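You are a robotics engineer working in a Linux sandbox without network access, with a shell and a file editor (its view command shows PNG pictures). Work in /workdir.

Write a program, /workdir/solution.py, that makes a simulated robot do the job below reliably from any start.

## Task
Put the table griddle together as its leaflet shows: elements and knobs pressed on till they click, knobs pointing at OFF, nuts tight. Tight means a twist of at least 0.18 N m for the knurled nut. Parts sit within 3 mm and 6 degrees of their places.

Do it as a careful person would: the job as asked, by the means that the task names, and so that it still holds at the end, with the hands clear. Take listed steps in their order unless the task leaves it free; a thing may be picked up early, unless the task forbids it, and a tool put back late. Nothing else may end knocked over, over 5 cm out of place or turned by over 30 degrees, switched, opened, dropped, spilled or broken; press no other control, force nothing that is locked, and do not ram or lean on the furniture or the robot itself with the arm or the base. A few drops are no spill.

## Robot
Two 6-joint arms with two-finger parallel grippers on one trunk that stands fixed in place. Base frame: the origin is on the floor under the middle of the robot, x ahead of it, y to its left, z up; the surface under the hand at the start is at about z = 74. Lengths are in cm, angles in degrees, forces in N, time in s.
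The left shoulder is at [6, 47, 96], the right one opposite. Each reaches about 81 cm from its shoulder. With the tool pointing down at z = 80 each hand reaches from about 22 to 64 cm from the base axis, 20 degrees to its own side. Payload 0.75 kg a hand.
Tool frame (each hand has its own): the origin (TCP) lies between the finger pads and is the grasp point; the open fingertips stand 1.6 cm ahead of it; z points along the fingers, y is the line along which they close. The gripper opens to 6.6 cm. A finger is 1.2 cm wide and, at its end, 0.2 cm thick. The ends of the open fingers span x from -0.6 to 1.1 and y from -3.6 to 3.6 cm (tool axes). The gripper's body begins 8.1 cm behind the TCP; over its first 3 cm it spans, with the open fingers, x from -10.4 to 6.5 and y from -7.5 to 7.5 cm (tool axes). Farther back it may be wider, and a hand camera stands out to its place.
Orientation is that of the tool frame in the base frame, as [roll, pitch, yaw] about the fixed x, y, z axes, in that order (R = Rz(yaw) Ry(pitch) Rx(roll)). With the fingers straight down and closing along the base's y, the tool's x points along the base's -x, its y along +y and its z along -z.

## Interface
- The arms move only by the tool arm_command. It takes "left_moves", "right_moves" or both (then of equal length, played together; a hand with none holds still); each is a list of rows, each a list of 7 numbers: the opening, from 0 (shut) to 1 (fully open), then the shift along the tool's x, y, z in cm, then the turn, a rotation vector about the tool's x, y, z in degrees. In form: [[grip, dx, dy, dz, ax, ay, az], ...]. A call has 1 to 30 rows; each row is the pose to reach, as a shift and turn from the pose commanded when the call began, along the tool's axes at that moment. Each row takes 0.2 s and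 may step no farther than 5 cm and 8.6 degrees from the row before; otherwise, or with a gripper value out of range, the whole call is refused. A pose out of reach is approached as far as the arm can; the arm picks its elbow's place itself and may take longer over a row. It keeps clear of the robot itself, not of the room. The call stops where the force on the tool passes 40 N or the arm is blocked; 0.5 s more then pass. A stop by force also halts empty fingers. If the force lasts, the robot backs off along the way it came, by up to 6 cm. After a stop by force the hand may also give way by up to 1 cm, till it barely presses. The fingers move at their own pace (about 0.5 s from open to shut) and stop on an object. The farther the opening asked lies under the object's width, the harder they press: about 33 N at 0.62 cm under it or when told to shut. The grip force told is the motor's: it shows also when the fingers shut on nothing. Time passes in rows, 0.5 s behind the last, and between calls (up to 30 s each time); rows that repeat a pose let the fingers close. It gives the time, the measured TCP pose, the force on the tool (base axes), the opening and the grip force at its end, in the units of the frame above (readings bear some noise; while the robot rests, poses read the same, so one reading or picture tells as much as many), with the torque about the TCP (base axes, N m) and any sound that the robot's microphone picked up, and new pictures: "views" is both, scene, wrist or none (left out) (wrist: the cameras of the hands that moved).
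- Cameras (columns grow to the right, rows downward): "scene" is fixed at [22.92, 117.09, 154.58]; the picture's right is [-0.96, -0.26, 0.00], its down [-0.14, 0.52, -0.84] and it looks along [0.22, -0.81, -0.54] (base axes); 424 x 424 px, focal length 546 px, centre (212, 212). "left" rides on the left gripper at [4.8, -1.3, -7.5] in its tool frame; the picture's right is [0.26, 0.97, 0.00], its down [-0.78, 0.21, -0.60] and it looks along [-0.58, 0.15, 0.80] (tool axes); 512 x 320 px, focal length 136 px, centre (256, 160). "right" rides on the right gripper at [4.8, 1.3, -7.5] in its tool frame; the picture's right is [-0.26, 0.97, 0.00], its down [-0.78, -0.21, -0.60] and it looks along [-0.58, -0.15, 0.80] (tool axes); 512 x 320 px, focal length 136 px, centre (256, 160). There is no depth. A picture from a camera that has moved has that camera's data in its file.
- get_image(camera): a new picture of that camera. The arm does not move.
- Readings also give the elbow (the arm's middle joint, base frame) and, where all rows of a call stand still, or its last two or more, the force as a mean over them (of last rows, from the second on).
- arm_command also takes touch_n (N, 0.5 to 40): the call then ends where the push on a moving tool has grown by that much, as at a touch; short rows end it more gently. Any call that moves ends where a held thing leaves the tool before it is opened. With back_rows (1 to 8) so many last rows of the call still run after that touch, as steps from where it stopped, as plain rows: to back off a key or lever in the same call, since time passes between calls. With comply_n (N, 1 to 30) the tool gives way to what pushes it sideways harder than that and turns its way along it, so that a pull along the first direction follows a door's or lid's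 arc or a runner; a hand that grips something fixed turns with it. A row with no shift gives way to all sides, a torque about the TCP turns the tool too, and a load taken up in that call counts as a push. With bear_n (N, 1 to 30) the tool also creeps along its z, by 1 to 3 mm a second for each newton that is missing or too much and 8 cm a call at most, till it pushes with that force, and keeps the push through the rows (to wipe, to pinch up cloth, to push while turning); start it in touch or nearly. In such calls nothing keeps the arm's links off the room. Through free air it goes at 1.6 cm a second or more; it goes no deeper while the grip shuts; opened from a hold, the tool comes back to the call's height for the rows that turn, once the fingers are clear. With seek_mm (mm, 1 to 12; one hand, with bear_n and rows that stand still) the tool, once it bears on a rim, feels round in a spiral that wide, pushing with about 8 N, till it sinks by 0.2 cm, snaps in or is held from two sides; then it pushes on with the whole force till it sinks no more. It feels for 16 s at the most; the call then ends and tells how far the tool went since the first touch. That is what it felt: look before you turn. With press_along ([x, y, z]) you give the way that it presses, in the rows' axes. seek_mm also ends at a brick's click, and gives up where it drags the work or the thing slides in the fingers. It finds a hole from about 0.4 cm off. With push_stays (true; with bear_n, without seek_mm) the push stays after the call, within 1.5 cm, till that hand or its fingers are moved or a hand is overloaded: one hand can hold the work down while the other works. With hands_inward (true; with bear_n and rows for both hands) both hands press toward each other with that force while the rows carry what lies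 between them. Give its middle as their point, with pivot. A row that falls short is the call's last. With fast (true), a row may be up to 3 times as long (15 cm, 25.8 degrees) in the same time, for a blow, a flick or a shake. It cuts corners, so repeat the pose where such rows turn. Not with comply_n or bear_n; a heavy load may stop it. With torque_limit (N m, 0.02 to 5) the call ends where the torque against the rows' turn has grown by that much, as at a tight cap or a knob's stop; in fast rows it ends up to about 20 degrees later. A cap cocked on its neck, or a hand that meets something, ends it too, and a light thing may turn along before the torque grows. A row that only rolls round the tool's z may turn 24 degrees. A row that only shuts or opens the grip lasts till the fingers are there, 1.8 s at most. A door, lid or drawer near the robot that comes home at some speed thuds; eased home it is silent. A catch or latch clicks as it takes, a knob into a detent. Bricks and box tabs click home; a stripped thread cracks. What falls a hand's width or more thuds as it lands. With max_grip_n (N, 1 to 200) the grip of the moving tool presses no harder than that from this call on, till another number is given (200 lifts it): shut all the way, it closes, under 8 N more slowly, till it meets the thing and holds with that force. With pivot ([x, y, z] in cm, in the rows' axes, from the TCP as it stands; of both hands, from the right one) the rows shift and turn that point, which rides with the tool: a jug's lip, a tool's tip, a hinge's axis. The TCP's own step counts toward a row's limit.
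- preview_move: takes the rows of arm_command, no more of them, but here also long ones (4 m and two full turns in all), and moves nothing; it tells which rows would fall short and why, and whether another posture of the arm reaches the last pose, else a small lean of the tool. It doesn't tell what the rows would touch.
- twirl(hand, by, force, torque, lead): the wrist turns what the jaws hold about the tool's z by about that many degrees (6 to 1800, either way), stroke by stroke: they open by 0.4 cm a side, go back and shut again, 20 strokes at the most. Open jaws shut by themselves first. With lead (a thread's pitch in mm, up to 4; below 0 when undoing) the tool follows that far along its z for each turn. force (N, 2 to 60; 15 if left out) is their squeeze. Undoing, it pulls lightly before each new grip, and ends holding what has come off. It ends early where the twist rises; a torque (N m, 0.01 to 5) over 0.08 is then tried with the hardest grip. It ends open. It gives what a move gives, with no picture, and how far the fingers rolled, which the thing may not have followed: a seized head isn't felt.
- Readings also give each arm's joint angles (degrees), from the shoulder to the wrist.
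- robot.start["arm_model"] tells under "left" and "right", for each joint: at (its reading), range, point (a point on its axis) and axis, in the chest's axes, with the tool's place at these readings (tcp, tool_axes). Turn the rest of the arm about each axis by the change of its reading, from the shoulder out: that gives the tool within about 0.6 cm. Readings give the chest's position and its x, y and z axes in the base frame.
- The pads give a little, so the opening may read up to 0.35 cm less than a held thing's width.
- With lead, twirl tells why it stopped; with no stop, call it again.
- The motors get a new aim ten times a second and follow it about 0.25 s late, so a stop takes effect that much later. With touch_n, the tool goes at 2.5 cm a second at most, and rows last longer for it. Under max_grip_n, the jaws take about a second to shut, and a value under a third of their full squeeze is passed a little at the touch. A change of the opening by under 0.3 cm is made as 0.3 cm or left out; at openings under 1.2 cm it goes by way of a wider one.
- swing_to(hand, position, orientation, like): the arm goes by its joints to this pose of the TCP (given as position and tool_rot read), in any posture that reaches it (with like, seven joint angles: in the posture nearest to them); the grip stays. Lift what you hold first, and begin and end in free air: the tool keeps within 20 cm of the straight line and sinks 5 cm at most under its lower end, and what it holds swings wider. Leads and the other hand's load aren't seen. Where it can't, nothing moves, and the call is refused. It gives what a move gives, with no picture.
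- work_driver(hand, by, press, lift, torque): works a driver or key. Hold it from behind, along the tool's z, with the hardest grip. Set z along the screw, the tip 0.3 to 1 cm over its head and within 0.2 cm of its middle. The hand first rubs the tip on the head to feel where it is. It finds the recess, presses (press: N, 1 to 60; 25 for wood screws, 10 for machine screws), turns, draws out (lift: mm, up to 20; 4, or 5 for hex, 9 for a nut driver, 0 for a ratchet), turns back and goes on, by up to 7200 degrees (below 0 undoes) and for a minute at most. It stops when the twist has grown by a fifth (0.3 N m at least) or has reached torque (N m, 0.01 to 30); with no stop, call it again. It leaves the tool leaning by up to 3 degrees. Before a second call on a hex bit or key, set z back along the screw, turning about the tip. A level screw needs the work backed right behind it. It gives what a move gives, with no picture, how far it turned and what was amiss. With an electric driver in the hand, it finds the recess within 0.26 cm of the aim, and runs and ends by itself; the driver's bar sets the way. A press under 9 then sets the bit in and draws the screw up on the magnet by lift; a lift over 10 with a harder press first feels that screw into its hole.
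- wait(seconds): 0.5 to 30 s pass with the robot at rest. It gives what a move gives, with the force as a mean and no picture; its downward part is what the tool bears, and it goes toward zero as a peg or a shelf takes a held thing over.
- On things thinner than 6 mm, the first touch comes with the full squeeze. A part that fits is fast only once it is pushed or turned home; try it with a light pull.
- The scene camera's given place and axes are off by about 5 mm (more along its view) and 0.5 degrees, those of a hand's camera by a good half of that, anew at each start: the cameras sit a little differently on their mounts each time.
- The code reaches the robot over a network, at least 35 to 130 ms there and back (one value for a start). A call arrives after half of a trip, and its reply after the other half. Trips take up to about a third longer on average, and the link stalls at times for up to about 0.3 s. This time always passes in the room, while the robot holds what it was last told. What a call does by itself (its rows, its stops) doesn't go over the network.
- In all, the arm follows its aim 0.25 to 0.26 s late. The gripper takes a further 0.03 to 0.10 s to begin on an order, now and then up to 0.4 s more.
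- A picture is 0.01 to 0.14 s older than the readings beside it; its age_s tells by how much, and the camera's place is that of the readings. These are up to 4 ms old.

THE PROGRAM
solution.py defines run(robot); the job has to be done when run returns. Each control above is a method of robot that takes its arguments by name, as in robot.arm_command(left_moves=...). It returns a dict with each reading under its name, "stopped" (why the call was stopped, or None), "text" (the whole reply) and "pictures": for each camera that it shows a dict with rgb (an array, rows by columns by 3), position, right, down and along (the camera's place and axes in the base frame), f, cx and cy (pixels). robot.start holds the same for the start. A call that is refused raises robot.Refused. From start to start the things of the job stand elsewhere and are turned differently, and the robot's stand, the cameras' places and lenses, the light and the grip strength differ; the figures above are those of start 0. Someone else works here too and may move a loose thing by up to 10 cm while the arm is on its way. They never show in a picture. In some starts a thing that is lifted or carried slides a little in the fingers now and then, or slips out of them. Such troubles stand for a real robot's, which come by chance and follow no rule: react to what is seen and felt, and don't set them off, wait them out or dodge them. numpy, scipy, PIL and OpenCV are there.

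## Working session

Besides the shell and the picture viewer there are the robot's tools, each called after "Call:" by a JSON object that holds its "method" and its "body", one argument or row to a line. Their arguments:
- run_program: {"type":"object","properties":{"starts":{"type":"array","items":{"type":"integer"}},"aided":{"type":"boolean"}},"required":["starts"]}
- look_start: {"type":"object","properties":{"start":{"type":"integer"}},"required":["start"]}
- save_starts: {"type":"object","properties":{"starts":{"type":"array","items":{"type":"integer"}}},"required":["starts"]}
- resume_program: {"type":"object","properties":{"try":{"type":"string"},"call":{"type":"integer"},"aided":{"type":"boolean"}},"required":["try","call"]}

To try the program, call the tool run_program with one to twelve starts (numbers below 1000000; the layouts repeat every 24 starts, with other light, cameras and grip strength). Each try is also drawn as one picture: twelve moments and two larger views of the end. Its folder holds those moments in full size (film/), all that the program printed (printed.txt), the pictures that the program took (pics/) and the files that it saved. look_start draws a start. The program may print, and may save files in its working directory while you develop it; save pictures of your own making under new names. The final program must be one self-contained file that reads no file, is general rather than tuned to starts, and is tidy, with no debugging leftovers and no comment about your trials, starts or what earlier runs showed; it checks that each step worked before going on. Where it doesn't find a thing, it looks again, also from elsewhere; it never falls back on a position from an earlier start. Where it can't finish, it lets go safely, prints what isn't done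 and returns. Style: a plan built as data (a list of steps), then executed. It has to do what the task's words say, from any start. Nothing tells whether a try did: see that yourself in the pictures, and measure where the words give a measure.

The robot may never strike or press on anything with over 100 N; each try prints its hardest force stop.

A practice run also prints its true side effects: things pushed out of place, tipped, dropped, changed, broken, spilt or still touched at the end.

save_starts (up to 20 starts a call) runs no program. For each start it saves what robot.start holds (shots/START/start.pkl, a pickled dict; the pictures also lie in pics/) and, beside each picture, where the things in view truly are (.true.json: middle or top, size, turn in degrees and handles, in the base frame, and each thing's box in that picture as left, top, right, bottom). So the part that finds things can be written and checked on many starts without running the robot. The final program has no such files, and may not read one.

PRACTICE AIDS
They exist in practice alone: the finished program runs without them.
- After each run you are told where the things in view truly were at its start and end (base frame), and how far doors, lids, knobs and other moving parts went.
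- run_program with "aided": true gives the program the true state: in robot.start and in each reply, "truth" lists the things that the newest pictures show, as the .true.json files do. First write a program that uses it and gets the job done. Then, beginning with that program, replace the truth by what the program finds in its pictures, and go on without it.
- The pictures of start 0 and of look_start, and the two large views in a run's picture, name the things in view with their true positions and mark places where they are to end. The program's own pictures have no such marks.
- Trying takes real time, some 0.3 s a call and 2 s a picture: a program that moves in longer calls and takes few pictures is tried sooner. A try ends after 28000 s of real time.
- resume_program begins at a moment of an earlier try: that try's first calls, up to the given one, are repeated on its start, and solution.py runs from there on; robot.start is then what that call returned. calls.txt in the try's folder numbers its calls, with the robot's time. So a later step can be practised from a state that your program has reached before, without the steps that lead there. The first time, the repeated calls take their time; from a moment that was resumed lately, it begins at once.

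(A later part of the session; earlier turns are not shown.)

View /workdir/v/a.png

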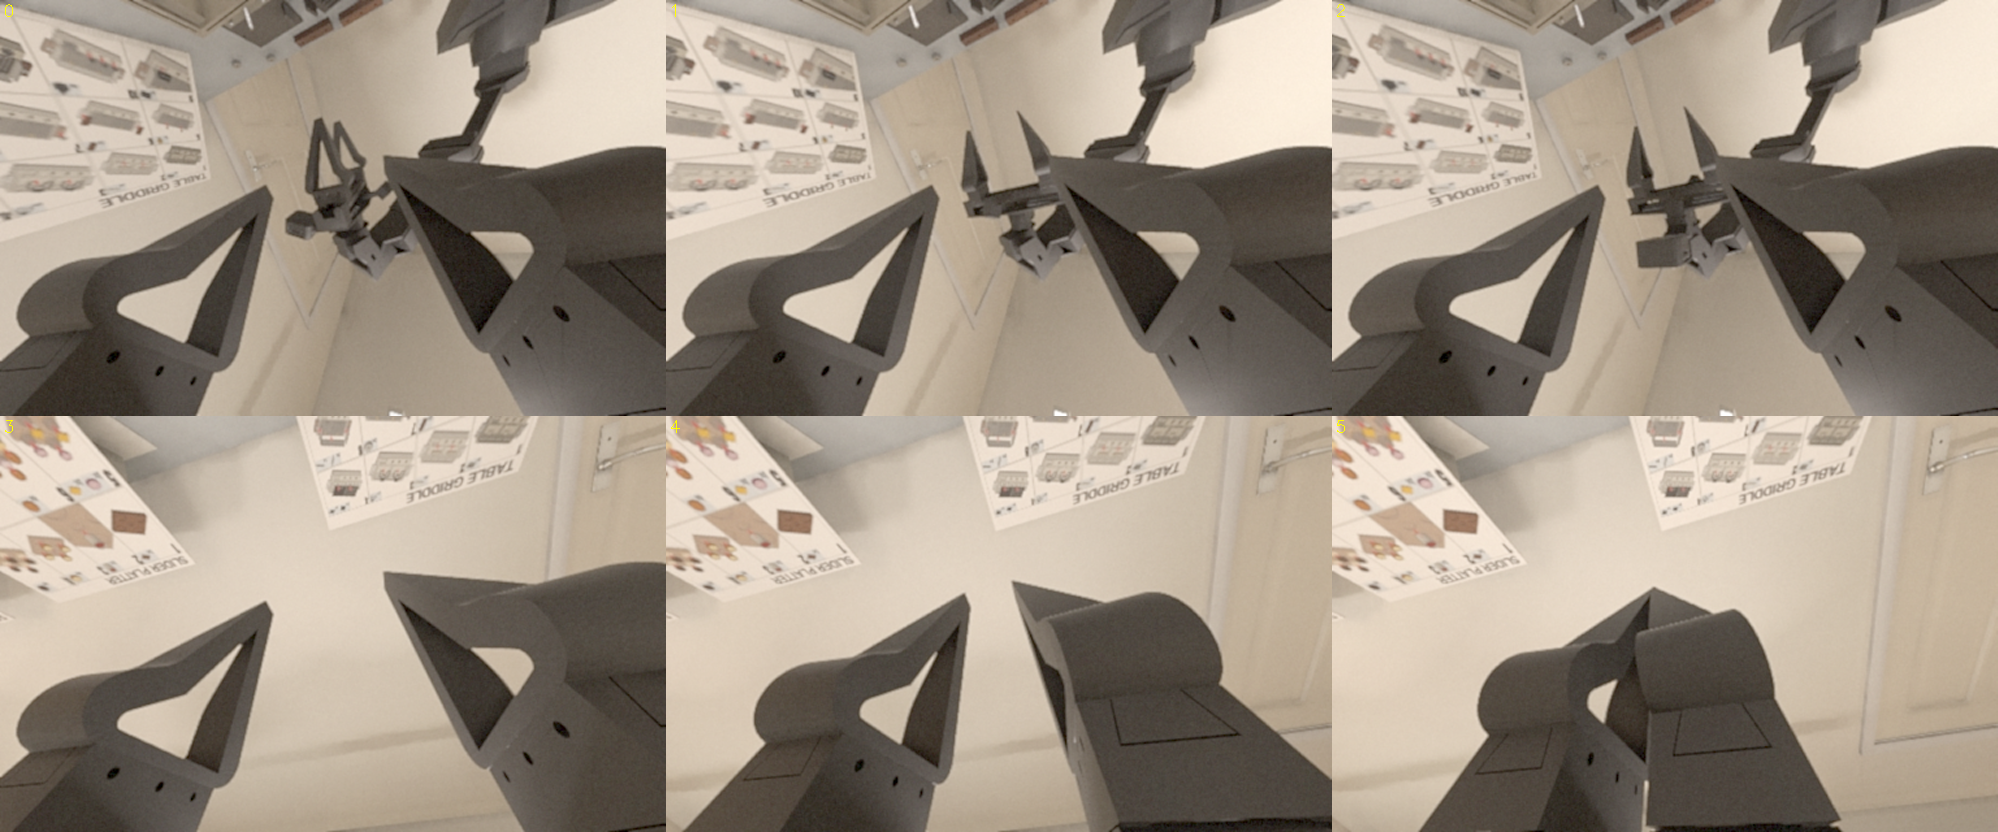

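```bash
cd /workdir; ls; ls dev dev/src runs; cat dev/base0.py; cat dev/lib.py; cat dev/data.py
```

```text
dev
lay.py
mont.py
pics
runs
shots
solution.py
start0
up.py
v
dev:
ba0.py
base0.py
basefit.py
bf0.pkl
bf1.pkl
bf2.pkl
bf2.py
bf3.py
data.py
err1.py
err2.py
fr1.py
fr2.py
fr3.py
kin0.py
lib.py
pba.py
src

dev/src:
a_geometry.py
b_shape.py
d_vision.py

runs:
003_start0
004_start0
004_start3
004_start4
004_start5
005_start11
005_start16
005_start18
005_start20
import numpy as np, pickle, time
from scipy.spatial.transform import Rotation as Ro
np.set_printoptions(precision=2,suppress=True,linewidth=150)
SH={'left':np.array([6,47,96.]),'right':np.array([6,-47,96.])}
SG={'left':-1,'right':1}
LO=np.array([-175,-104,2,-175,-105,-175.]);HI=np.array([175,70,178,175,126,175.])
def Rx(a): return Ro.from_euler('x',a,degrees=True).as_matrix()
def Ry(a): return Ro.from_euler('y',a,degrees=True).as_matrix()
def Rz(a): return Ro.from_euler('z',a,degrees=True).as_matrix()
def unit(v): v=np.asarray(v,float); return v/np.linalg.norm(v)
def fk(h,q):
    s=SG[h];R=Rz(s*q[0])@Ry(q[1]);p=SH[h]+R@[5.955,0,30];R=R@Ry(q[2]);p=p+R@[0,0,30]
    R=R@Rz(s*q[3])@Ry(q[4])@Rz(s*q[5]);return p+R@[0,0,19.975],R
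def ik(h,p,R):
    s=SG[h];w=p-19.975*R[:,2]-SH[h];a=np.hypot(5.955,30);b=30;d=np.linalg.norm(w)
    if d>a+b-.05: return None
    q1=np.degrees(np.arctan2(w[1],w[0]));off=np.degrees(np.arctan2(5.955,30))
    bend=180-np.degrees(np.arccos((a*a+b*b-d*d)/(2*a*b)))
    q2=np.degrees(np.arctan2(np.hypot(w[0],w[1]),w[2])-np.arccos((a*a+d*d-b*b)/(2*a*d)))-off
    q3=bend+off
    M=(Rz(q1)@Ry(q2+q3)).T@R
    q4=np.degrees(np.arctan2(M[1,2],M[0,2]));q5=np.degrees(np.arccos(M[2,2]));q6=np.degrees(np.arctan2(M[2,1],-M[2,0]))
    q=np.array([s*q1,q2,q3,s*q4,q5,s*q6])
    return q if np.all(q>LO) and np.all(q<HI) else None
def q7(q): return [float(x) for x in (q[0],q[1],0,*q[2:])]
def rpy(R): return [float(x) for x in Ro.from_matrix(R).as_euler('xyz',degrees=True)]
DOWN=np.diag([-1.,1,-1])
def ori(az,tilt,roll=0): return Rz(az)@Ry(-tilt)@Rz(roll)@DOWN
class Bot:
    def __init__(s,robot):
        s.r=robot;s.last=robot.start;s.log=[('start',None,robot.start)]
        s.cmd={h:s.pose(h) for h in SH};s.g={h:1. for h in SH}
    def pose(s,h): return np.array(s.last[h+'_position']),Ro.from_euler('xyz',s.last[h+'_tool_rot'],degrees=True).as_matrix()
    def call(s,name,**k):
        t=time.time();r=getattr(s.r,name)(**k)
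        if 'left_position' in r: s.last=r
        s.log.append((name,dict(k,cmd=dict(s.cmd),dt=time.time()-t),r))
        if r.get('stopped'): print('STOP',name,r['stopped'])
        return r
    def swing(s,h,p,R):
        q=ik(h,np.array(p,float),R);s.cmd[h]=(np.array(p,float),R)
        return s.call('swing_to',hand=h,position=[float(x) for x in p],orientation=rpy(R),like=q7(q))
    def move(s,h,p,R,g=None,step=3.,turn=7.,hold=0,**k):
        p=np.array(p,float)
        if g is not None: s.g[h]=g
        p0,R0=s.cmd[h];d=R0.T@(p-p0);w=Ro.from_matrix(R0.T@R).as_rotvec(degrees=True)
        n=int(max(1,np.ceil(np.linalg.norm(d)/step),np.ceil(np.linalg.norm(w)/turn)))
        rows=[[s.g[h],*map(float,d*(i+1)/n),*map(float,w*(i+1)/n)] for i in range(n)]
        rows+=[rows[-1]]*hold
        s.cmd[h]=(p,R)
        return s.call('arm_command',**{h+'_moves':rows},**k)
    def save(s): pickle.dump(s.log,open('log.pkl','wb'))
def lean(h,p,yaw,tmin=0):
    d=np.array(p)-SH[h];az=np.degrees(np.arctan2(d[1],d[0]))
    for t in range(tmin,50,2):
        R=ori(az,t,yaw-az);q=ik(h,np.array(p,float),R)
        if q is not None and q[2]>28: return R
def park(b,h):
    p=np.array([28,-42*SG[h],104.]);p0=b.cmd[h][0].copy()
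    if p0[2]<95: p0[2]=95;p0[:2]+=unit(SH[h][:2]-p0[:2])*8;b.move(h,p0,b.cmd[h][1],step=4.5)
    b.move(h,p,ori(0,0),step=4.5,turn=8.3)
import os,glob
os.environ['OMP_NUM_THREADS']=os.environ['OPENBLAS_NUM_THREADS']='1'
for _f in sorted(glob.glob('/workdir/dev/src/[a-y]_*.py')): exec(compile(open(_f).read(),_f,'exec'))
from data import *
import time
np.set_printoptions(precision=2,suppress=True,linewidth=170)
def draw(pic,items,scale=3,crop=None,gamma=.8):
    im=cv2.resize((255*(pic.rgb/255)**gamma).astype(np.uint8),None,fx=scale,fy=scale,interpolation=cv2.INTER_CUBIC)
    for it in items:
        o=Outline(pic,*it)
        for p,t in zip(o.pixels,o.tones):
            x,y=(p*scale-.5).astype(int); im[y:y+2,x:x+2]=(0,255,0) if t==0 else (255,0,0) if t<0 else (0,128,255)
    if crop is not None: x0,y0,x1,y1=[int(max(0,c)*scale) for c in crop]; im=im[y0:y1,x0:x1]
    return im
import pickle,cv2,numpy as np,functools
@functools.lru_cache(None)
def pics(run):
    L=pickle.load(open(f'/workdir/runs/{run}/log.pkl','rb'))
    return [dict(p,cam=c,reply=r) for n,k,r in L[1:] for c,p in r.get('pictures',{}).items()]
def sheet(ims,cols,scale=1,out='/workdir/v/a.png',labels=None):
    ims=[cv2.resize(np.ascontiguousarray(i[:,:,::-1]),None,fx=scale,fy=scale,interpolation=cv2.INTER_CUBIC if scale>=1 else cv2.INTER_AREA) for i in ims]
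    H=max(i.shape[0] for i in ims);W=max(i.shape[1] for i in ims);rows=(len(ims)+cols-1)//cols
    M=np.zeros((H*rows,W*cols,3),np.uint8)
    for k,i in enumerate(ims):
        cv2.putText(i,str(labels[k] if labels is not None else k),(3,16),0,.55,(0,255,255),1)
        M[k//cols*H:k//cols*H+i.shape[0],k%cols*W:k%cols*W+i.shape[1]]=i
    cv2.imwrite(out,M)
```

```bash
cd /workdir; cat dev/src/a_geometry.py dev/src/b_shape.py dev/src/d_vision.py
```

```text
import itertools
from dataclasses import dataclass, field

import cv2
import numpy as np
from scipy.spatial.transform import Rotation

cv2.setNumThreads(1)

# --------------------------------------------------------------------------------------
# Geometry. Poses are 4x4 matrices, lengths are in cm and angles in degrees.
# --------------------------------------------------------------------------------------

RAD = np.pi / 180
UP = np.array([0.0, 0.0, 1.0])


def unit(v):
    v = np.asarray(v, float)
    return v / (np.linalg.norm(v, axis=-1, keepdims=True) + 1e-12)


def norm(v):
    return float(np.linalg.norm(v))


def wrap(angle, period=360.0):
    return (angle + period / 2) % period - period / 2


def shift(x=0.0, y=0.0, z=0.0):
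    pose = np.eye(4)
    pose[:3, 3] = x, y, z
    return pose


def turn(x=0.0, y=0.0, z=0.0):
    """The pose that turns by a rotation vector."""
    pose = np.eye(4)
    pose[:3, :3] = cv2.Rodrigues(np.array([x, y, z], float) * RAD)[0]
    return pose


def flat_pose(x, y, z, yaw):
    return shift(x, y, z) @ turn(z=yaw)


def inverse(pose):
    out = np.eye(4)
    out[:3, :3] = pose[:3, :3].T
    out[:3, 3] = -pose[:3, :3].T @ pose[:3, 3]
    return out


def from_twist(twist):
    """The pose for a shift and a rotation vector, given as six numbers."""
    pose = turn(*twist[3:])
    pose[:3, 3] = twist[:3]
    return pose


def to_twist(pose):
    return np.r_[pose[:3, 3], Rotation.from_matrix(pose[:3, :3]).as_rotvec(degrees=True)]


def carry(pose, points):
    """Points given in a pose's own frame, in the frame that the pose is given in."""
    return np.asarray(points, float) @ pose[:3, :3].T + pose[:3, 3]


def yaw_of(pose):
    return np.arctan2(pose[1, 0] - pose[0, 1], pose[0, 0] + pose[1, 1]) / RAD


def tilt_of(pose):
    return np.arccos(np.clip(pose[2, 2], -1, 1)) / RAD


def adjoint(pose):
    """Maps a small twist in a pose's own frame to the frame that the pose is given in."""
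    rot, out = pose[:3, :3], np.zeros((6, 6))
    out[:3, :3] = out[3:, 3:] = rot
    out[:3, 3:] = np.cross(pose[:3, 3], rot.T).T * RAD
    return out


def spread(*sigmas):
    return np.diag(np.square(np.array(sigmas, float)))


def moved_spread(pose, covariance):
    """The covariance of a twist in a pose's own frame, in the frame that it is given in."""
    mapping = adjoint(pose)
    return mapping @ covariance @ mapping.T
# --------------------------------------------------------------------------------------
# Shapes: the edges that a thing shows in a picture, and the solids that hide them.
# --------------------------------------------------------------------------------------

DARK, EITHER, BRIGHT = -1, 0, 1


class Shape:
    """Edge samples and solids. An edge's tone says how its inner (left) side looks."""

    def __init__(self, tone=EITHER, step=0.25):
        self.tone, self.step = tone, step
        self.samples = np.zeros((0, 9))
        self.boxes = np.zeros((0, 2, 3))
        self.cylinders = []

    def add(self, points, tangents, tone, weight, radius=0.0):
        rest = np.tile([radius, tone, weight], (len(points), 1))
        tangents = np.broadcast_to(unit(tangents), points.shape)
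        self.samples = np.vstack([self.samples, np.hstack([points, tangents, rest])])

    def line(self, a, b, tone=EITHER, weight=1.0, radius=0.0):
        a, b = np.array(a, float), np.array(b, float)
        count = max(1, int(norm(b - a) / self.step + 0.27))
        along = (np.arange(count)[:, None] + 0.8) / (count + 0.6)
        self.add(a + along * (b - a), b - a, tone, weight, radius)

    def rect(self, x0, x1, y0, y1, z, tone=EITHER, weight=1.0):
        corners = [(x0, y0, z), (x1, y0, z), (x1, y1, z), (x0, y1, z)]
        for k in range(4):
            self.line(corners[k - 1], corners[k], tone, weight)

    def ring(self, x, y, z, radius, tone=EITHER, weight=1.0):
        count = max(10, int(2 * np.pi * radius / self.step))
        angle = np.arange(count) * 2 * np.pi / count
        cos, sin = np.cos(angle), np.sin(angle)
        points = np.c_[x + radius * cos, y + radius * sin, np.full(count, z)]
        self.add(points, np.c_[-sin, cos, 0 * cos], tone, weight)

    def tube(self, a, b, radius, tone=EITHER, weight=1.0):
        self.line(a, b, tone, weight, radius)
        self.line(b, a, tone, weight, radius)

    def solid(self, x0, x1, y0, y1, z0, z1):
        box = np.sort([[x0, y0, z0], [x1, y1, z1]], axis=0)
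        self.boxes = np.concatenate([self.boxes, box[None]])

    def box(self, x0, x1, y0, y1, z0, z1, foot=0.5):
        self.solid(x0, x1, y0, y1, z0, z1)
        self.rect(x0, x1, y0, y1, z1)
        if foot:
            self.rect(x0, x1, y0, y1, z0, weight=foot)
        for x, y in itertools.product((x0, x1), (y0, y1)):
            self.line((x, y, z0), (x, y, z1))

    def cylinder(self, x, y, radius, z0, z1, tone=EITHER, weight=1.0, foot=0.5):
        self.cylinders.append((x, y, radius, z0, z1))
        self.ring(x, y, z1, radius, weight=weight)
        if foot:
            self.ring(x, y, z0, radius, tone, weight * foot)
        self.tube((x, y, z0), (x, y, z1), radius, tone, weight)

    def hides(self, eye, points, margin=-0.015, reach=1.0):
        """Whether the solids, grown by a margin, cut the sight lines from eye to points."""
        rays = (points - eye + 1e-7).astype(np.float32)
        hidden = np.zeros(len(points), bool)
        if len(self.boxes):
            low = (self.boxes[:, 0] - margin - eye).astype(np.float32)
            high = (self.boxes[:, 1] + margin - eye).astype(np.float32)
            enter, leave = np.float32(0), np.float32(reach)
            for k in range(3):
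                a, b = low[:, k, None] / rays[:, k], high[:, k, None] / rays[:, k]
                enter = np.maximum(enter, np.minimum(a, b))
                leave = np.minimum(leave, np.maximum(a, b))
            hidden |= (enter < leave).any(axis=0)
        for x, y, radius, z0, z1 in self.cylinders:
            start = eye[:2] - (x, y)
            length = (rays[:, :2] ** 2).sum(axis=1) + 1e-9
            middle = -(rays[:, :2] @ start) / length
            half = middle ** 2 - (start @ start - (radius + margin) ** 2) / length
            half = np.sqrt(np.maximum(half, 0))
            a, b = (z0 - margin - eye[2]) / rays[:, 2], (z1 + margin - eye[2]) / rays[:, 2]
            enter = np.maximum(np.maximum(middle - half, np.minimum(a, b)), 0)
            hidden |= enter < np.minimum(np.minimum(middle + half, np.maximum(a, b)), reach)
        return hidden

    def seen_from(self, eye, tone):
        """Points, tangents, tones and weights of the edges in sight, and which are outline."""
        points, tangents = self.samples[:, :3], self.samples[:, 3:6]
        radii, tones, weights = self.samples[:, 6:].T
        left = unit(np.cross(eye - points, tangents))
        points = points - left * radii[:, None]
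        keep = ~self.hides(eye, points)
        points, tangents, left = points[keep], tangents[keep], left[keep]
        tones, weights = tones[keep], weights[keep]
        if self.tone == EITHER:
            return points, tangents, tones, weights
        side = (self.hides(eye, points + 0.07 * left, 0, 9).astype(int)
                - self.hides(eye, points - 0.07 * left, 0, 9))
        crease = (side == 0) & (tones == EITHER)
        tones = np.where(tones == EITHER, side * tone, tones)
        return points, tangents, tones, np.where(crease, 0.5, 1.0) * weights
# --------------------------------------------------------------------------------------
# Vision: fitting shapes to the edges in a picture.
# --------------------------------------------------------------------------------------

DIRECTIONS = 16
EDGE_LEVEL = 4.0


def sample(image, pixels):
    """Bilinear samples at pixel positions of shape (rows, columns, 2)."""
    return cv2.remap(image, (pixels - 0.5).astype(np.float32), None, cv2.INTER_LINEAR,
                     borderMode=cv2.BORDER_REPLICATE)


class Picture:
    """A camera picture, with its camera's pose as read and maps of its edges."""

    def __init__(self, data):
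        self.rgb = np.asarray(data["rgb"], np.float32)
        self.focal, self.centre = float(data["f"]), np.array([data["cx"], data["cy"]], float)
        self.size = np.array(self.rgb.shape[1::-1])
        self.pose = shift(*data["position"])
        axes = np.array([data["right"], data["down"], data["along"]]).T
        self.pose[:3, :3] = Rotation.from_matrix(axes).as_matrix()
        self.covered = np.zeros(self.rgb.shape[:2], bool)
        self.maps = {}

    def project(self, points):
        """Pixel positions of points in the camera's frame."""
        return points[..., :2] / np.maximum(points[..., 2:], 0.1) * self.focal + self.centre

    def rays(self, pixels):
        plane = (np.asarray(pixels, float) - self.centre) / self.focal
        return np.concatenate([plane, np.ones_like(plane[..., :1])], axis=-1)

    def shows(self, pixels, border=3):
        inside = ((pixels > border) & (pixels < self.size - border)).all(axis=-1)
        index = np.clip(pixels, 0, self.size - 1).astype(int)
        return inside & ~self.covered[index[..., 1], index[..., 0]]

    def thin_edges(self):
        """Rows, columns, strengths (0 to 1) and gradient directions of the edge pixels."""
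        if "thin" not in self.maps:
            smooth = cv2.GaussianBlur(self.rgb, (0, 0), 0.6)
            dx, dy = (cv2.Sobel(smooth, cv2.CV_32F, *order).astype(np.int16)
                      for order in ((1, 0), (0, 1)))
            rows, cols = np.nonzero((cv2.Canny(dx, dy, 14, 20, L2gradient=True) > 0)
                                    & ~self.covered)
            dx, dy = dx[rows, cols] / 8, dy[rows, cols] / 8
            pick = np.arange(len(rows)), np.argmax(dx * dx + dy * dy, axis=1)
            size = np.hypot(dx[pick], dy[pick]) - 1.2
            self.maps["thin"] = rows, cols, size / (size + EDGE_LEVEL), np.arctan2(dy, dx)[pick]
        return self.maps["thin"]

    def edge_map(self, cell):
        """Edge strength by direction, first signed and then unsigned, in square cells."""
        if cell not in self.maps:
            rows, cols, strength, angle = self.thin_edges()
            width, height = -(-self.size // cell)
            nearest = np.round(angle / (2 * np.pi) * DIRECTIONS).astype(int)
            stack = np.zeros((DIRECTIONS * 3 // 2, height, width), np.float32)
            for way in (nearest - 1, nearest, nearest + 1):
                match = np.cos(angle - way * 2 * np.pi / DIRECTIONS) ** 8
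                np.add.at(stack, (way % DIRECTIONS, rows // cell, cols // cell),
                          strength * match * 2.5 / cell)
            for way in range(DIRECTIONS):
                stack[way] = np.minimum(cv2.GaussianBlur(stack[way], (5, 5), 1.0), 0.9)
            half = DIRECTIONS // 2
            stack[DIRECTIONS:] = np.maximum(stack[:half], stack[half:DIRECTIONS])
            stack = (stack * 255).astype(np.uint8)
            unknown = self.covered[::cell, ::cell].copy()
            unknown[[0, -1]] = unknown[:, [0, -1]] = True
            stack[:, unknown] = 50
            self.maps[cell] = stack
        return self.maps[cell]


class Outline:
    """The edges of a shape as a picture should show them, at a pose in the camera's frame."""

    def __init__(self, picture, shape, pose, others=(), tone=None, border=3):
        self.picture = picture
        seen = shape.seen_from(inverse(pose)[:3, 3], shape.tone if tone is None else tone)
        ahead = carry(pose, seen[0])
        keep = (ahead[:, 2] > 1.5) & picture.shows(picture.project(ahead), border)
        for other, other_pose in others:
            back = inverse(other_pose)
            keep[keep] = ~other.hides(back[:3, 3], carry(back, ahead[keep]), 0.12)
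        self.share = seen[3][keep].sum() / max(seen[3].sum(), 1e-9)
        self.points, self.tangents, self.tones, self.weights = (a[keep] for a in seen)
        self.place(pose)

    def place(self, pose):
        """Sets pixels, their normals and how they move with a twist in the shape's frame."""
        rot, ahead = pose[:3, :3], carry(pose, self.points)
        depth = np.maximum(ahead[:, 2], 0.5)[:, None, None]
        slope = (rot[:2] - ahead[:, :2, None] / depth * rot[2]) * self.picture.focal / depth
        along = unit(np.einsum("nij,nj->ni", slope, self.tangents))
        self.pixels = self.picture.project(ahead)
        self.normals = np.c_[along[:, 1], -along[:, 0]]
        self.motion = np.concatenate([slope, np.cross(self.points[:, None], slope) * RAD], axis=2)

    def channels(self):
        angle = np.arctan2(self.normals[:, 1], self.normals[:, 0]) + np.pi * (self.tones < 0)
        way = np.round(angle / (2 * np.pi) * DIRECTIONS).astype(np.int32) % DIRECTIONS
        return np.where(self.tones == EITHER, DIRECTIONS + way % (DIRECTIONS // 2), way)

    def scores(self, twists, cell, most=220):
        """How well the outline lies on edges after each of many small twists."""
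        pick = np.linspace(0, len(self.points) - 1, min(most, len(self.points))).astype(int)
        stack = self.picture.edge_map(cell)
        index = self.channels()[pick]
        for axis in (1, 0):
            length = stack.shape[2 - axis]
            place = twists.astype(np.float32) @ (self.motion[pick, axis].T / cell).astype(np.float32)
            place += (self.pixels[pick, axis] / cell).astype(np.float32)
            index = index * length + np.clip(place, 0, length - 1).astype(np.int32)
        weights = self.weights[pick] / self.weights[pick].sum() / 255
        return np.einsum("ij,j->i", stack.ravel().take(index), weights.astype(np.float32))

    def nearest_edges(self, width):
        """For each sample, the offset in pixels to the best edge near it, and its strength."""
        steps = np.arange(-np.ceil(2 * width) - 1.5, np.ceil(2 * width) + 1.6, 0.5)
        line = self.pixels[:, None] + steps[:, None] * self.normals[:, None]
        aside = (self.normals[:, ::-1] * (0.9, -0.9))[:, None]
        profile = sum(sample(self.picture.rgb, line + k * aside) for k in (-1, 0, 1)) / 3
        slope = profile[:, 2:] - profile[:, :-2]
        tones = self.tones[:, None, None].astype(np.float32)
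        slope = np.where(tones == EITHER, slope, np.maximum(slope * tones, 0))
        size = np.sqrt(np.einsum("ijk,ijk->ij", slope, slope) / 3)
        before, peak, after = size[:, :-2], size[:, 1:-1], size[:, 2:]
        real = (peak >= before) & (peak > after) & (peak > 0.3 * size.max(axis=1)[:, None])
        offsets = steps[2:-2] + 0.25 * (before - after) / np.minimum(before + after - 2 * peak, -1e-6)
        strength = np.maximum(peak - 1.2, 0) * real
        strength = strength / (strength + EDGE_LEVEL) * np.exp(-0.5 * (offsets / width) ** 2)
        pick = np.arange(len(size)), strength.argmax(axis=1)
        return np.where(strength[pick] > 0, offsets[pick], 0), strength[pick]


@dataclass
class Fit:
    """A shape's pose in the camera's frame, and how well the picture bears it out."""
    pose: np.ndarray
    covariance: np.ndarray
    quality: float = 0.0
    share: float = 0.0
    count: int = 0
    surprise: float = 0.0
    information: np.ndarray = None


def search(outline, covariance, rng, count=1500):
    """Twists within the covariance that lay the outline on edges, the best first."""
    root = np.linalg.cholesky(covariance + 1e-9 * np.eye(6))
    motion = outline.motion.reshape(-1, 6) @ root
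    gain, axes = np.linalg.eigh(motion.T @ motion / len(outline.points))
    gain, root = np.sqrt(np.maximum(gain, 1e-6)), root @ axes
    cells = [cell for cell in (4, 4, 2, 2, 1) if cell == 1 or gain[-1] > 1.2 * cell] + [1]
    guesses = rng.normal(size=(2 * count, 6)) * np.clip(gain / cells[0], 0.4, 1.2)
    guesses[0] = 0
    for cell in cells:
        scores = outline.scores(guesses @ root.T, cell) - 0.004 * (guesses ** 2).sum(axis=1)
        ranked = guesses[np.argsort(-scores)[:250]]
        _, first = np.unique(np.round(ranked * gain / (2.0 * cell)) @ 31.0 ** np.arange(6),
                             return_index=True)
        best = ranked[np.sort(first)[:30]]
        noise = rng.normal(size=(count, 6)) * np.minimum(0.5 * cell / gain, 0.6)
        guesses = np.vstack([best, best[(rng.random(count) ** 2 * len(best)).astype(int)] + noise])
    chosen = [best[0]]
    for guess in best[1:12]:
        if min(norm((guess - other) * gain) for other in chosen) > 2.0:
            chosen.append(guess)
    return np.array(chosen[:3]) @ root.T


def refine(outline, pose, expected, covariance, widths=(1.6, 1.2, 0.9, 0.7, 0.7)):
    """Least squares on the nearest edges, held to the expected pose by its covariance."""
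    if len(outline.points) < 8:
        return Fit(expected, covariance)
    prior = np.linalg.inv(covariance + 1e-9 * np.eye(6))
    noise = 0.4 ** 2 * (1 + len(outline.points) / 60)
    for width in widths:
        outline.place(pose)
        offsets, strength = outline.nearest_edges(width)
        slope = np.einsum("ni,nij->nj", outline.normals, outline.motion)
        weighted = slope.T * (strength * outline.weights / noise)
        information = weighted @ slope
        away = to_twist(inverse(expected) @ pose)
        step = np.linalg.solve(information + prior, weighted @ offsets - prior @ away)
        pose = pose @ from_twist(step)
    return Fit(pose, np.linalg.inv(information + prior),
               float(np.average(strength, weights=outline.weights)), outline.share,
               len(offsets), float(np.sqrt(away @ prior @ away)), information)


def locate(picture, shape, expected, covariance, others=(), tone=None):
    """Fits a shape near its expected pose. Others are (shape, pose) pairs that may hide it."""
    outline = Outline(picture, shape, expected, others, tone)
    if len(outline.points) < 8:
        return Fit(expected, covariance)
    fits = []
    for twist in search(outline, covariance, np.random.default_rng(0)):
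        pose = expected @ from_twist(twist)
        fits.append(refine(Outline(picture, shape, pose, others, tone), pose, expected, covariance))
    return max(fits, key=lambda fit: fit.quality - 0.003 * fit.surprise ** 2)
```

```bash
cd /workdir; cat dev/pba.py dev/basefit.py; cat dev/err1.py
```

```text
from lib import *
def param_ba(build,par,views,widths,fixed=(),sig=.3,cov=None,tone=None):
    """views: list of [pic,pose,(expected,cov)]; refines par and poses in place"""
    K=[k for k in par if k not in fixed]
    for w in widths:
        s=build(par);dS=[]
        for k in K:
            q=build(dict(par,**{k:par[k]+1e-6})).samples
            if q.shape!=s.samples.shape: q=2*s.samples-build(dict(par,**{k:par[k]-1e-6})).samples
            dS.append((q-s.samples)/1e-6)
        dS=np.array(dS);H=np.eye(len(K))/sig**2;g=np.zeros(len(K));back=[];Q=[];E=[]
        s.samples[:,8]+=np.arange(len(s.samples))*1e-9;order={v:i for i,v in enumerate(s.samples[:,8])};order.update({v*.5:i for i,v in enumerate(s.samples[:,8]) if v*.5 not in order})
        for v in views:
            pic,pose=v[:2]
            if 'focal' in par: pic.focal=par['focal']
            o=Outline(pic,s,pose,tone=tone)
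            if len(o.points)<8: back.append(None);continue
            eye=inverse(pose)[:3,3];left=unit(np.cross(eye-s.samples[:,:3],s.samples[:,3:6]));allp=s.samples[:,:3]-left*s.samples[:,6:7]
            look={p.tobytes():i for i,p in enumerate(allp)};idx=[look[p.tobytes()] for p in o.points]
            off,st=o.nearest_edges(w);A=np.einsum('ni,nij->nj',o.normals,o.motion)
            dP=dS[:,idx,:3]-left[idx]*dS[:,idx,6:7];B=np.einsum('nj,knj->nk',A[:,:3],dP)
            if 'focal' in K: B[:,K.index('focal')]=((o.pixels-pic.centre)*o.normals).sum(1)/pic.focal
            W=st*o.weights/.4**2;Haa=A.T*W@A+np.diag([3,3,3,.3,.3,.3]);Hab=A.T*W@B;ga=A.T*W@off
            if len(v)>2:
                Pi=np.linalg.inv(v[3]);Haa+=Pi;ga-=Pi@to_twist(inverse(v[2])@pose)
            I=np.linalg.inv(Haa);H+=B.T*W@B-Hab.T@I@Hab;g+=B.T*W@off-Hab.T@I@ga;back.append((I,ga,Hab));Q.append(np.average(st,weights=o.weights));E.append(np.average(off**2,weights=W+1e-9))
        d=np.linalg.solve(H,g)
        for k,x in zip(K,d): par[k]+=float(x)
        for v,b in zip(views,back):
            if b: v[1]=v[1]@from_twist(b[0]@(b[1]-b[2]@d))
    sd=np.sqrt(np.diag(np.linalg.inv(H)))
    print('q',np.mean(Q),'rms',np.sqrt(np.mean(E)));print(','.join(f'{k}={par[k]:.3f}'+('?' if e>.05 else '') for k,e in zip(K,sd)))
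    return np.array(Q)
from lib import *
import sys,json
par=dict(W=14.03,F=-9.85,B=9.85,H=5.26,rx=12.47,ry0=-3.91,ry1=8.42,gx0=13.1,gx1=13.45,gy0=-3.72,gy1=8.3,by0=-2.42,by1=7.08,bz=3.59,bc=6.36,fx=3.9,fy0=-2.35,fy1=-.25,fz=1.7,sx=1.88,sy0=4.26,sy1=6.42,sz=2.6,hy=7.65,hw=.3,lz=4.69,ly0=-3.21,ly1=6.87,floor=1.5,dx=16.1,dy=3.23,dz=4.2,dr=.27,yc=2.32,stz=6.0,str=.3,px0=6.7,px1=12.4,py0=-9.0,py1=-5.2,pz=3.5,k0=.7,kd=6.0,ky=-7.5,kr=1.,my0=-5.6,my1=-5.1,ax=12.56,ay0=9.05,ay1=9.4,dv=.15,dz2=5.26,qx=.9,qy=5.35,qr=.25,qz=3.5,foot=.8,kz=6.9,sr=.32,tip=17.6,focal=135.8)
def build(d):
    g=type('o',(),d);s=Shape(step=.3)
    s.rect(-g.W,g.W,g.F,g.B,g.H)
    s.solid(-g.W,g.W,g.F,g.B,g.foot,g.floor)
    s.solid(-g.W,g.px0,g.F,g.ry0,g.foot,g.H);s.solid(g.px0-1,g.W,g.F,g.py0,g.foot,g.H);s.solid(g.px0-1,g.W,g.py1,g.ry0,g.foot,g.H);s.solid(g.px1,g.W,g.F,g.ry0,g.foot,g.H)
    s.solid(-g.W,g.W,g.F,g.ry0,g.foot,g.pz)
    s.solid(-g.W,g.W,g.ry1,g.B,g.foot,g.H);s.solid(-g.W,g.W,g.ly1,g.B,g.foot,g.lz);s.solid(-g.W,g.W,g.ry0-.5,g.ly0,g.foot,g.lz)
    s.solid(-g.dv,g.dv,g.ry0,g.ry1,g.foot,g.dz2)
    s.rect(-g.rx,g.rx,g.ry0,g.ry1,g.H)
    s.rect(g.px0,g.px1,g.py0,g.py1,g.H);s.rect(g.px0,g.px1,g.py0,g.py1,g.pz,weight=.5)
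    s.rect(-g.ax,g.ax,g.ay0,g.ay1,g.H,DARK)
    s.rect(-g.W,g.W,g.F,g.B,g.foot,BRIGHT)
    s.rect(-g.W+g.ins,g.W-g.ins,g.F+g.ins,g.B-g.ins,g.z0,DARK)
    s.rect(-g.rx,g.rx,g.ly0,g.ly1,g.floor,weight=.5)
    for y in (g.ly0,g.ly1): s.line((-g.rx,y,g.lz),(g.rx,y,g.lz))
    for k in (-1,1):
        s.solid(k*g.rx,k*g.W,g.F,g.B,g.foot,g.H)
        s.line((k*g.dv,g.ry0,g.dz2),(k*g.dv,g.ry1,g.dz2))
        s.rect(*sorted((k*g.gx0,k*g.gx1)),g.gy0,g.gy1,g.H,DARK)
        c=k*g.bc
        s.rect(c-g.fx,c+g.fx,g.fy-g.fw,g.fy+g.fw,g.fz,weight=.3);s.rect(c-g.fx-g.ft,c+g.fx+g.ft,g.fy-g.fw-g.ft,g.fy+g.fw+g.ft,g.fz,weight=.3)
        s.box(c-g.sx,c+g.sx,g.sy0,g.sy1,g.floor,g.sz)
        s.rect(c-g.hw,c+g.hw,g.hy-g.hw,g.hy+g.hw,g.lz,DARK,2)
        for j in (-1,1):
            s.cylinder(c+j*g.qx,g.qy,g.qr,g.sz,g.qz,DARK,.6,1)
            s.cylinder(k*g.dx,g.yc+j*g.dy,g.dr,g.bz,g.dz,weight=.5)
        s.cylinder(k*g.dx,g.yc,g.str,g.bz,g.stz,weight=.5)
        s.solid(k*g.W,k*g.tip,g.by0,g.by1,g.bz-.3,g.bz)
        s.line((k*g.tip,g.by0,g.bz),(k*g.tip,g.by1,g.bz))
        for y in (g.by0,g.by1): s.line((k*g.W,y,g.bz),(k*g.tip,y,g.bz))
    for k in range(3):
        x=g.k0-k*g.kd
        s.ring(x,g.ky,g.kh,g.kr,DARK,2);s.rect(x-.13,x+.13,g.my0,g.my1,g.H,DARK)
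        s.cylinder(x,g.ky,g.sr,g.H,g.kz,weight=.5)
    return s
if __name__=='__main__':
  D=[]
  for run,b in (('004_start5',(49.7,-10.2,74,-90)),('004_start4',(51.2,10.8,74,-92)),('004_start3',(54.7,-11.6,74,90))):
    P=pics(run);m=np.percentile(np.array([p['rgb'][...,1] for p in P]),70,axis=0)<95
    m=cv2.dilate(m.astype(np.uint8),np.ones((7,7)))>0
    for i,p in enumerate(P):
        pic=Picture(p);pic.covered=m;D.append([pic,flat_pose(*b),None,run,i])
  s=build(par);t=time.time()
  for d in D:
    pic,B=d[:2];e=inverse(pic.pose)@B
    d[2]=locate(pic,s,e,moved_spread(inverse(e)@shift(0,0,9),spread(.6,.6,.6,3,3,3)))
    f=locate(pic,s,d[2].pose,moved_spread(inverse(e)@shift(0,0,9),spread(.3,.3,.3,1.5,1.5,1.5)))
    if f.quality>d[2].quality: d[2]=f
    pic.maps={}
  print(time.time()-t,np.array([d[2].quality for d in D]))
  pickle.dump([(d[2].pose,d[2].quality) for d in D],open('bf0.pkl','wb'))
  I=[4,8,17,22,38,41,50,95];sheet([draw(D[i][0],[(s,D[i][2].pose)],2,(56,0,456,180)) for i in I],2,labels=I)
from lib import *
import base0
from scipy.optimize import least_squares
par,poses,Q=pickle.load(open('bf2.pkl','rb'))
def frames(h,q):
    s=base0.SG[h];T=shift(*base0.SH[h]);out=[]
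    for M in (turn(z=s*q[0]),turn(y=q[1]),shift(5.955,0,30)@turn(y=q[2]),shift(0,0,20)@turn(z=s*q[3]),shift(0,0,10)@turn(y=q[4]),shift(0,0,10.47)@turn(z=s*q[5]),shift(0,0,9.505)):
        T=T@M;out.append(T)
    return out
AX=[2,1,1,2,1,2]
def grav(h,q):
    F=frames(h,q);m=[(1,carry(F[1],[2,0,20]),.8),(2,carry(F[2],[0,0,12]),.4),(3,carry(F[3],[0,0,6]),.4),(5,carry(F[5],[0,0,-2]),.7)]
    return np.array([sum(np.cross(p-F[j][:3,3],[0,0,-w*.098])@F[j][:3,AX[j]] for l,p,w in m if l>=j) for j in range(6)])*[1,1,1,base0.SG[h],1,1]
k=0;DATA=[]
for run,b in (('004_start5',(49.7,-10.2,74,-90)),('004_start4',(51.2,10.8,74,-92)),('004_start3',(54.7,-11.6,74,90))):
    D=[]
    for p in pics(run):
        pose=poses[k].copy();k+=1;h=p['cam'];r=p['reply'];pic=Picture(p)
        c=inverse(pose);c[:3,3]=(c[:3,3]+[0,.028,-5.26])*.997+[0,0,5.9]
        C=flat_pose(*b)@c;q=np.delete(r[h+'_joint angles'],2)
        T=shift(*r[h+'_position']);T[:3,:3]=Rotation.from_euler('xyz',r[h+'_tool_rot'],degrees=True).as_matrix()
        D.append((h,q,T,pic.pose,C))
    DATA.append(D)
if __name__=='__main__':
  for D in DATA[:2]:
    print()
    for h,q,T,Cr,C in D[::2]:
        Tt=C@inverse(Cr)@T
        print(q.round(0),'pos',Tt[:3,3]-T[:3,3],'rotW',to_twist(Tt@inverse(T))[3:].round(1),'rotT',to_twist(inverse(T)@Tt)[3:].round(1),'fk',np.abs(to_twist(inverse(T)@frames(h,q)[-1])).reshape(2,3).max(1))
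  for D in DATA:
    h=D[0][0];M=inverse(D[0][2])@D[0][3];Qs=np.array([d[1] for d in D]);G=np.array([grav(h,q) for q in Qs]);S=np.tanh(np.diff(Qs,axis=0,prepend=Qs[:1]))
    for use in ((1,0,0,0),(1,1,0,0),(1,1,1,0),(1,1,1,1)):
        def res(x):
            r=[]
            for (h,q,T,Cr,C),g,s in zip(D,G,S):
                dq=x[:6]+use[1]*x[6:12]*g+use[2]*x[12:18]*s+use[3]*x[18:24]*np.tanh(g*20)
                P=frames(h,q+dq)[-1]@inverse(frames(h,q)[-1])@Cr@from_twist(x[24:30])
                r.append(to_twist(inverse(P)@shift(50,0,0)@flat_pose(*x[30:34])@shift(-50,0,0)@C)*[1,1,1,.2,.2,.2])
            return np.r_[np.ravel(r),x[:24]*.01,x[24:]*.3]
        s=least_squares(res,np.zeros(34));e=s.fun[:-34].reshape(-1,6)/[1,1,1,.2,.2,.2]
        print(use,'rms',np.sqrt((e**2).mean(0)),s.x)
```

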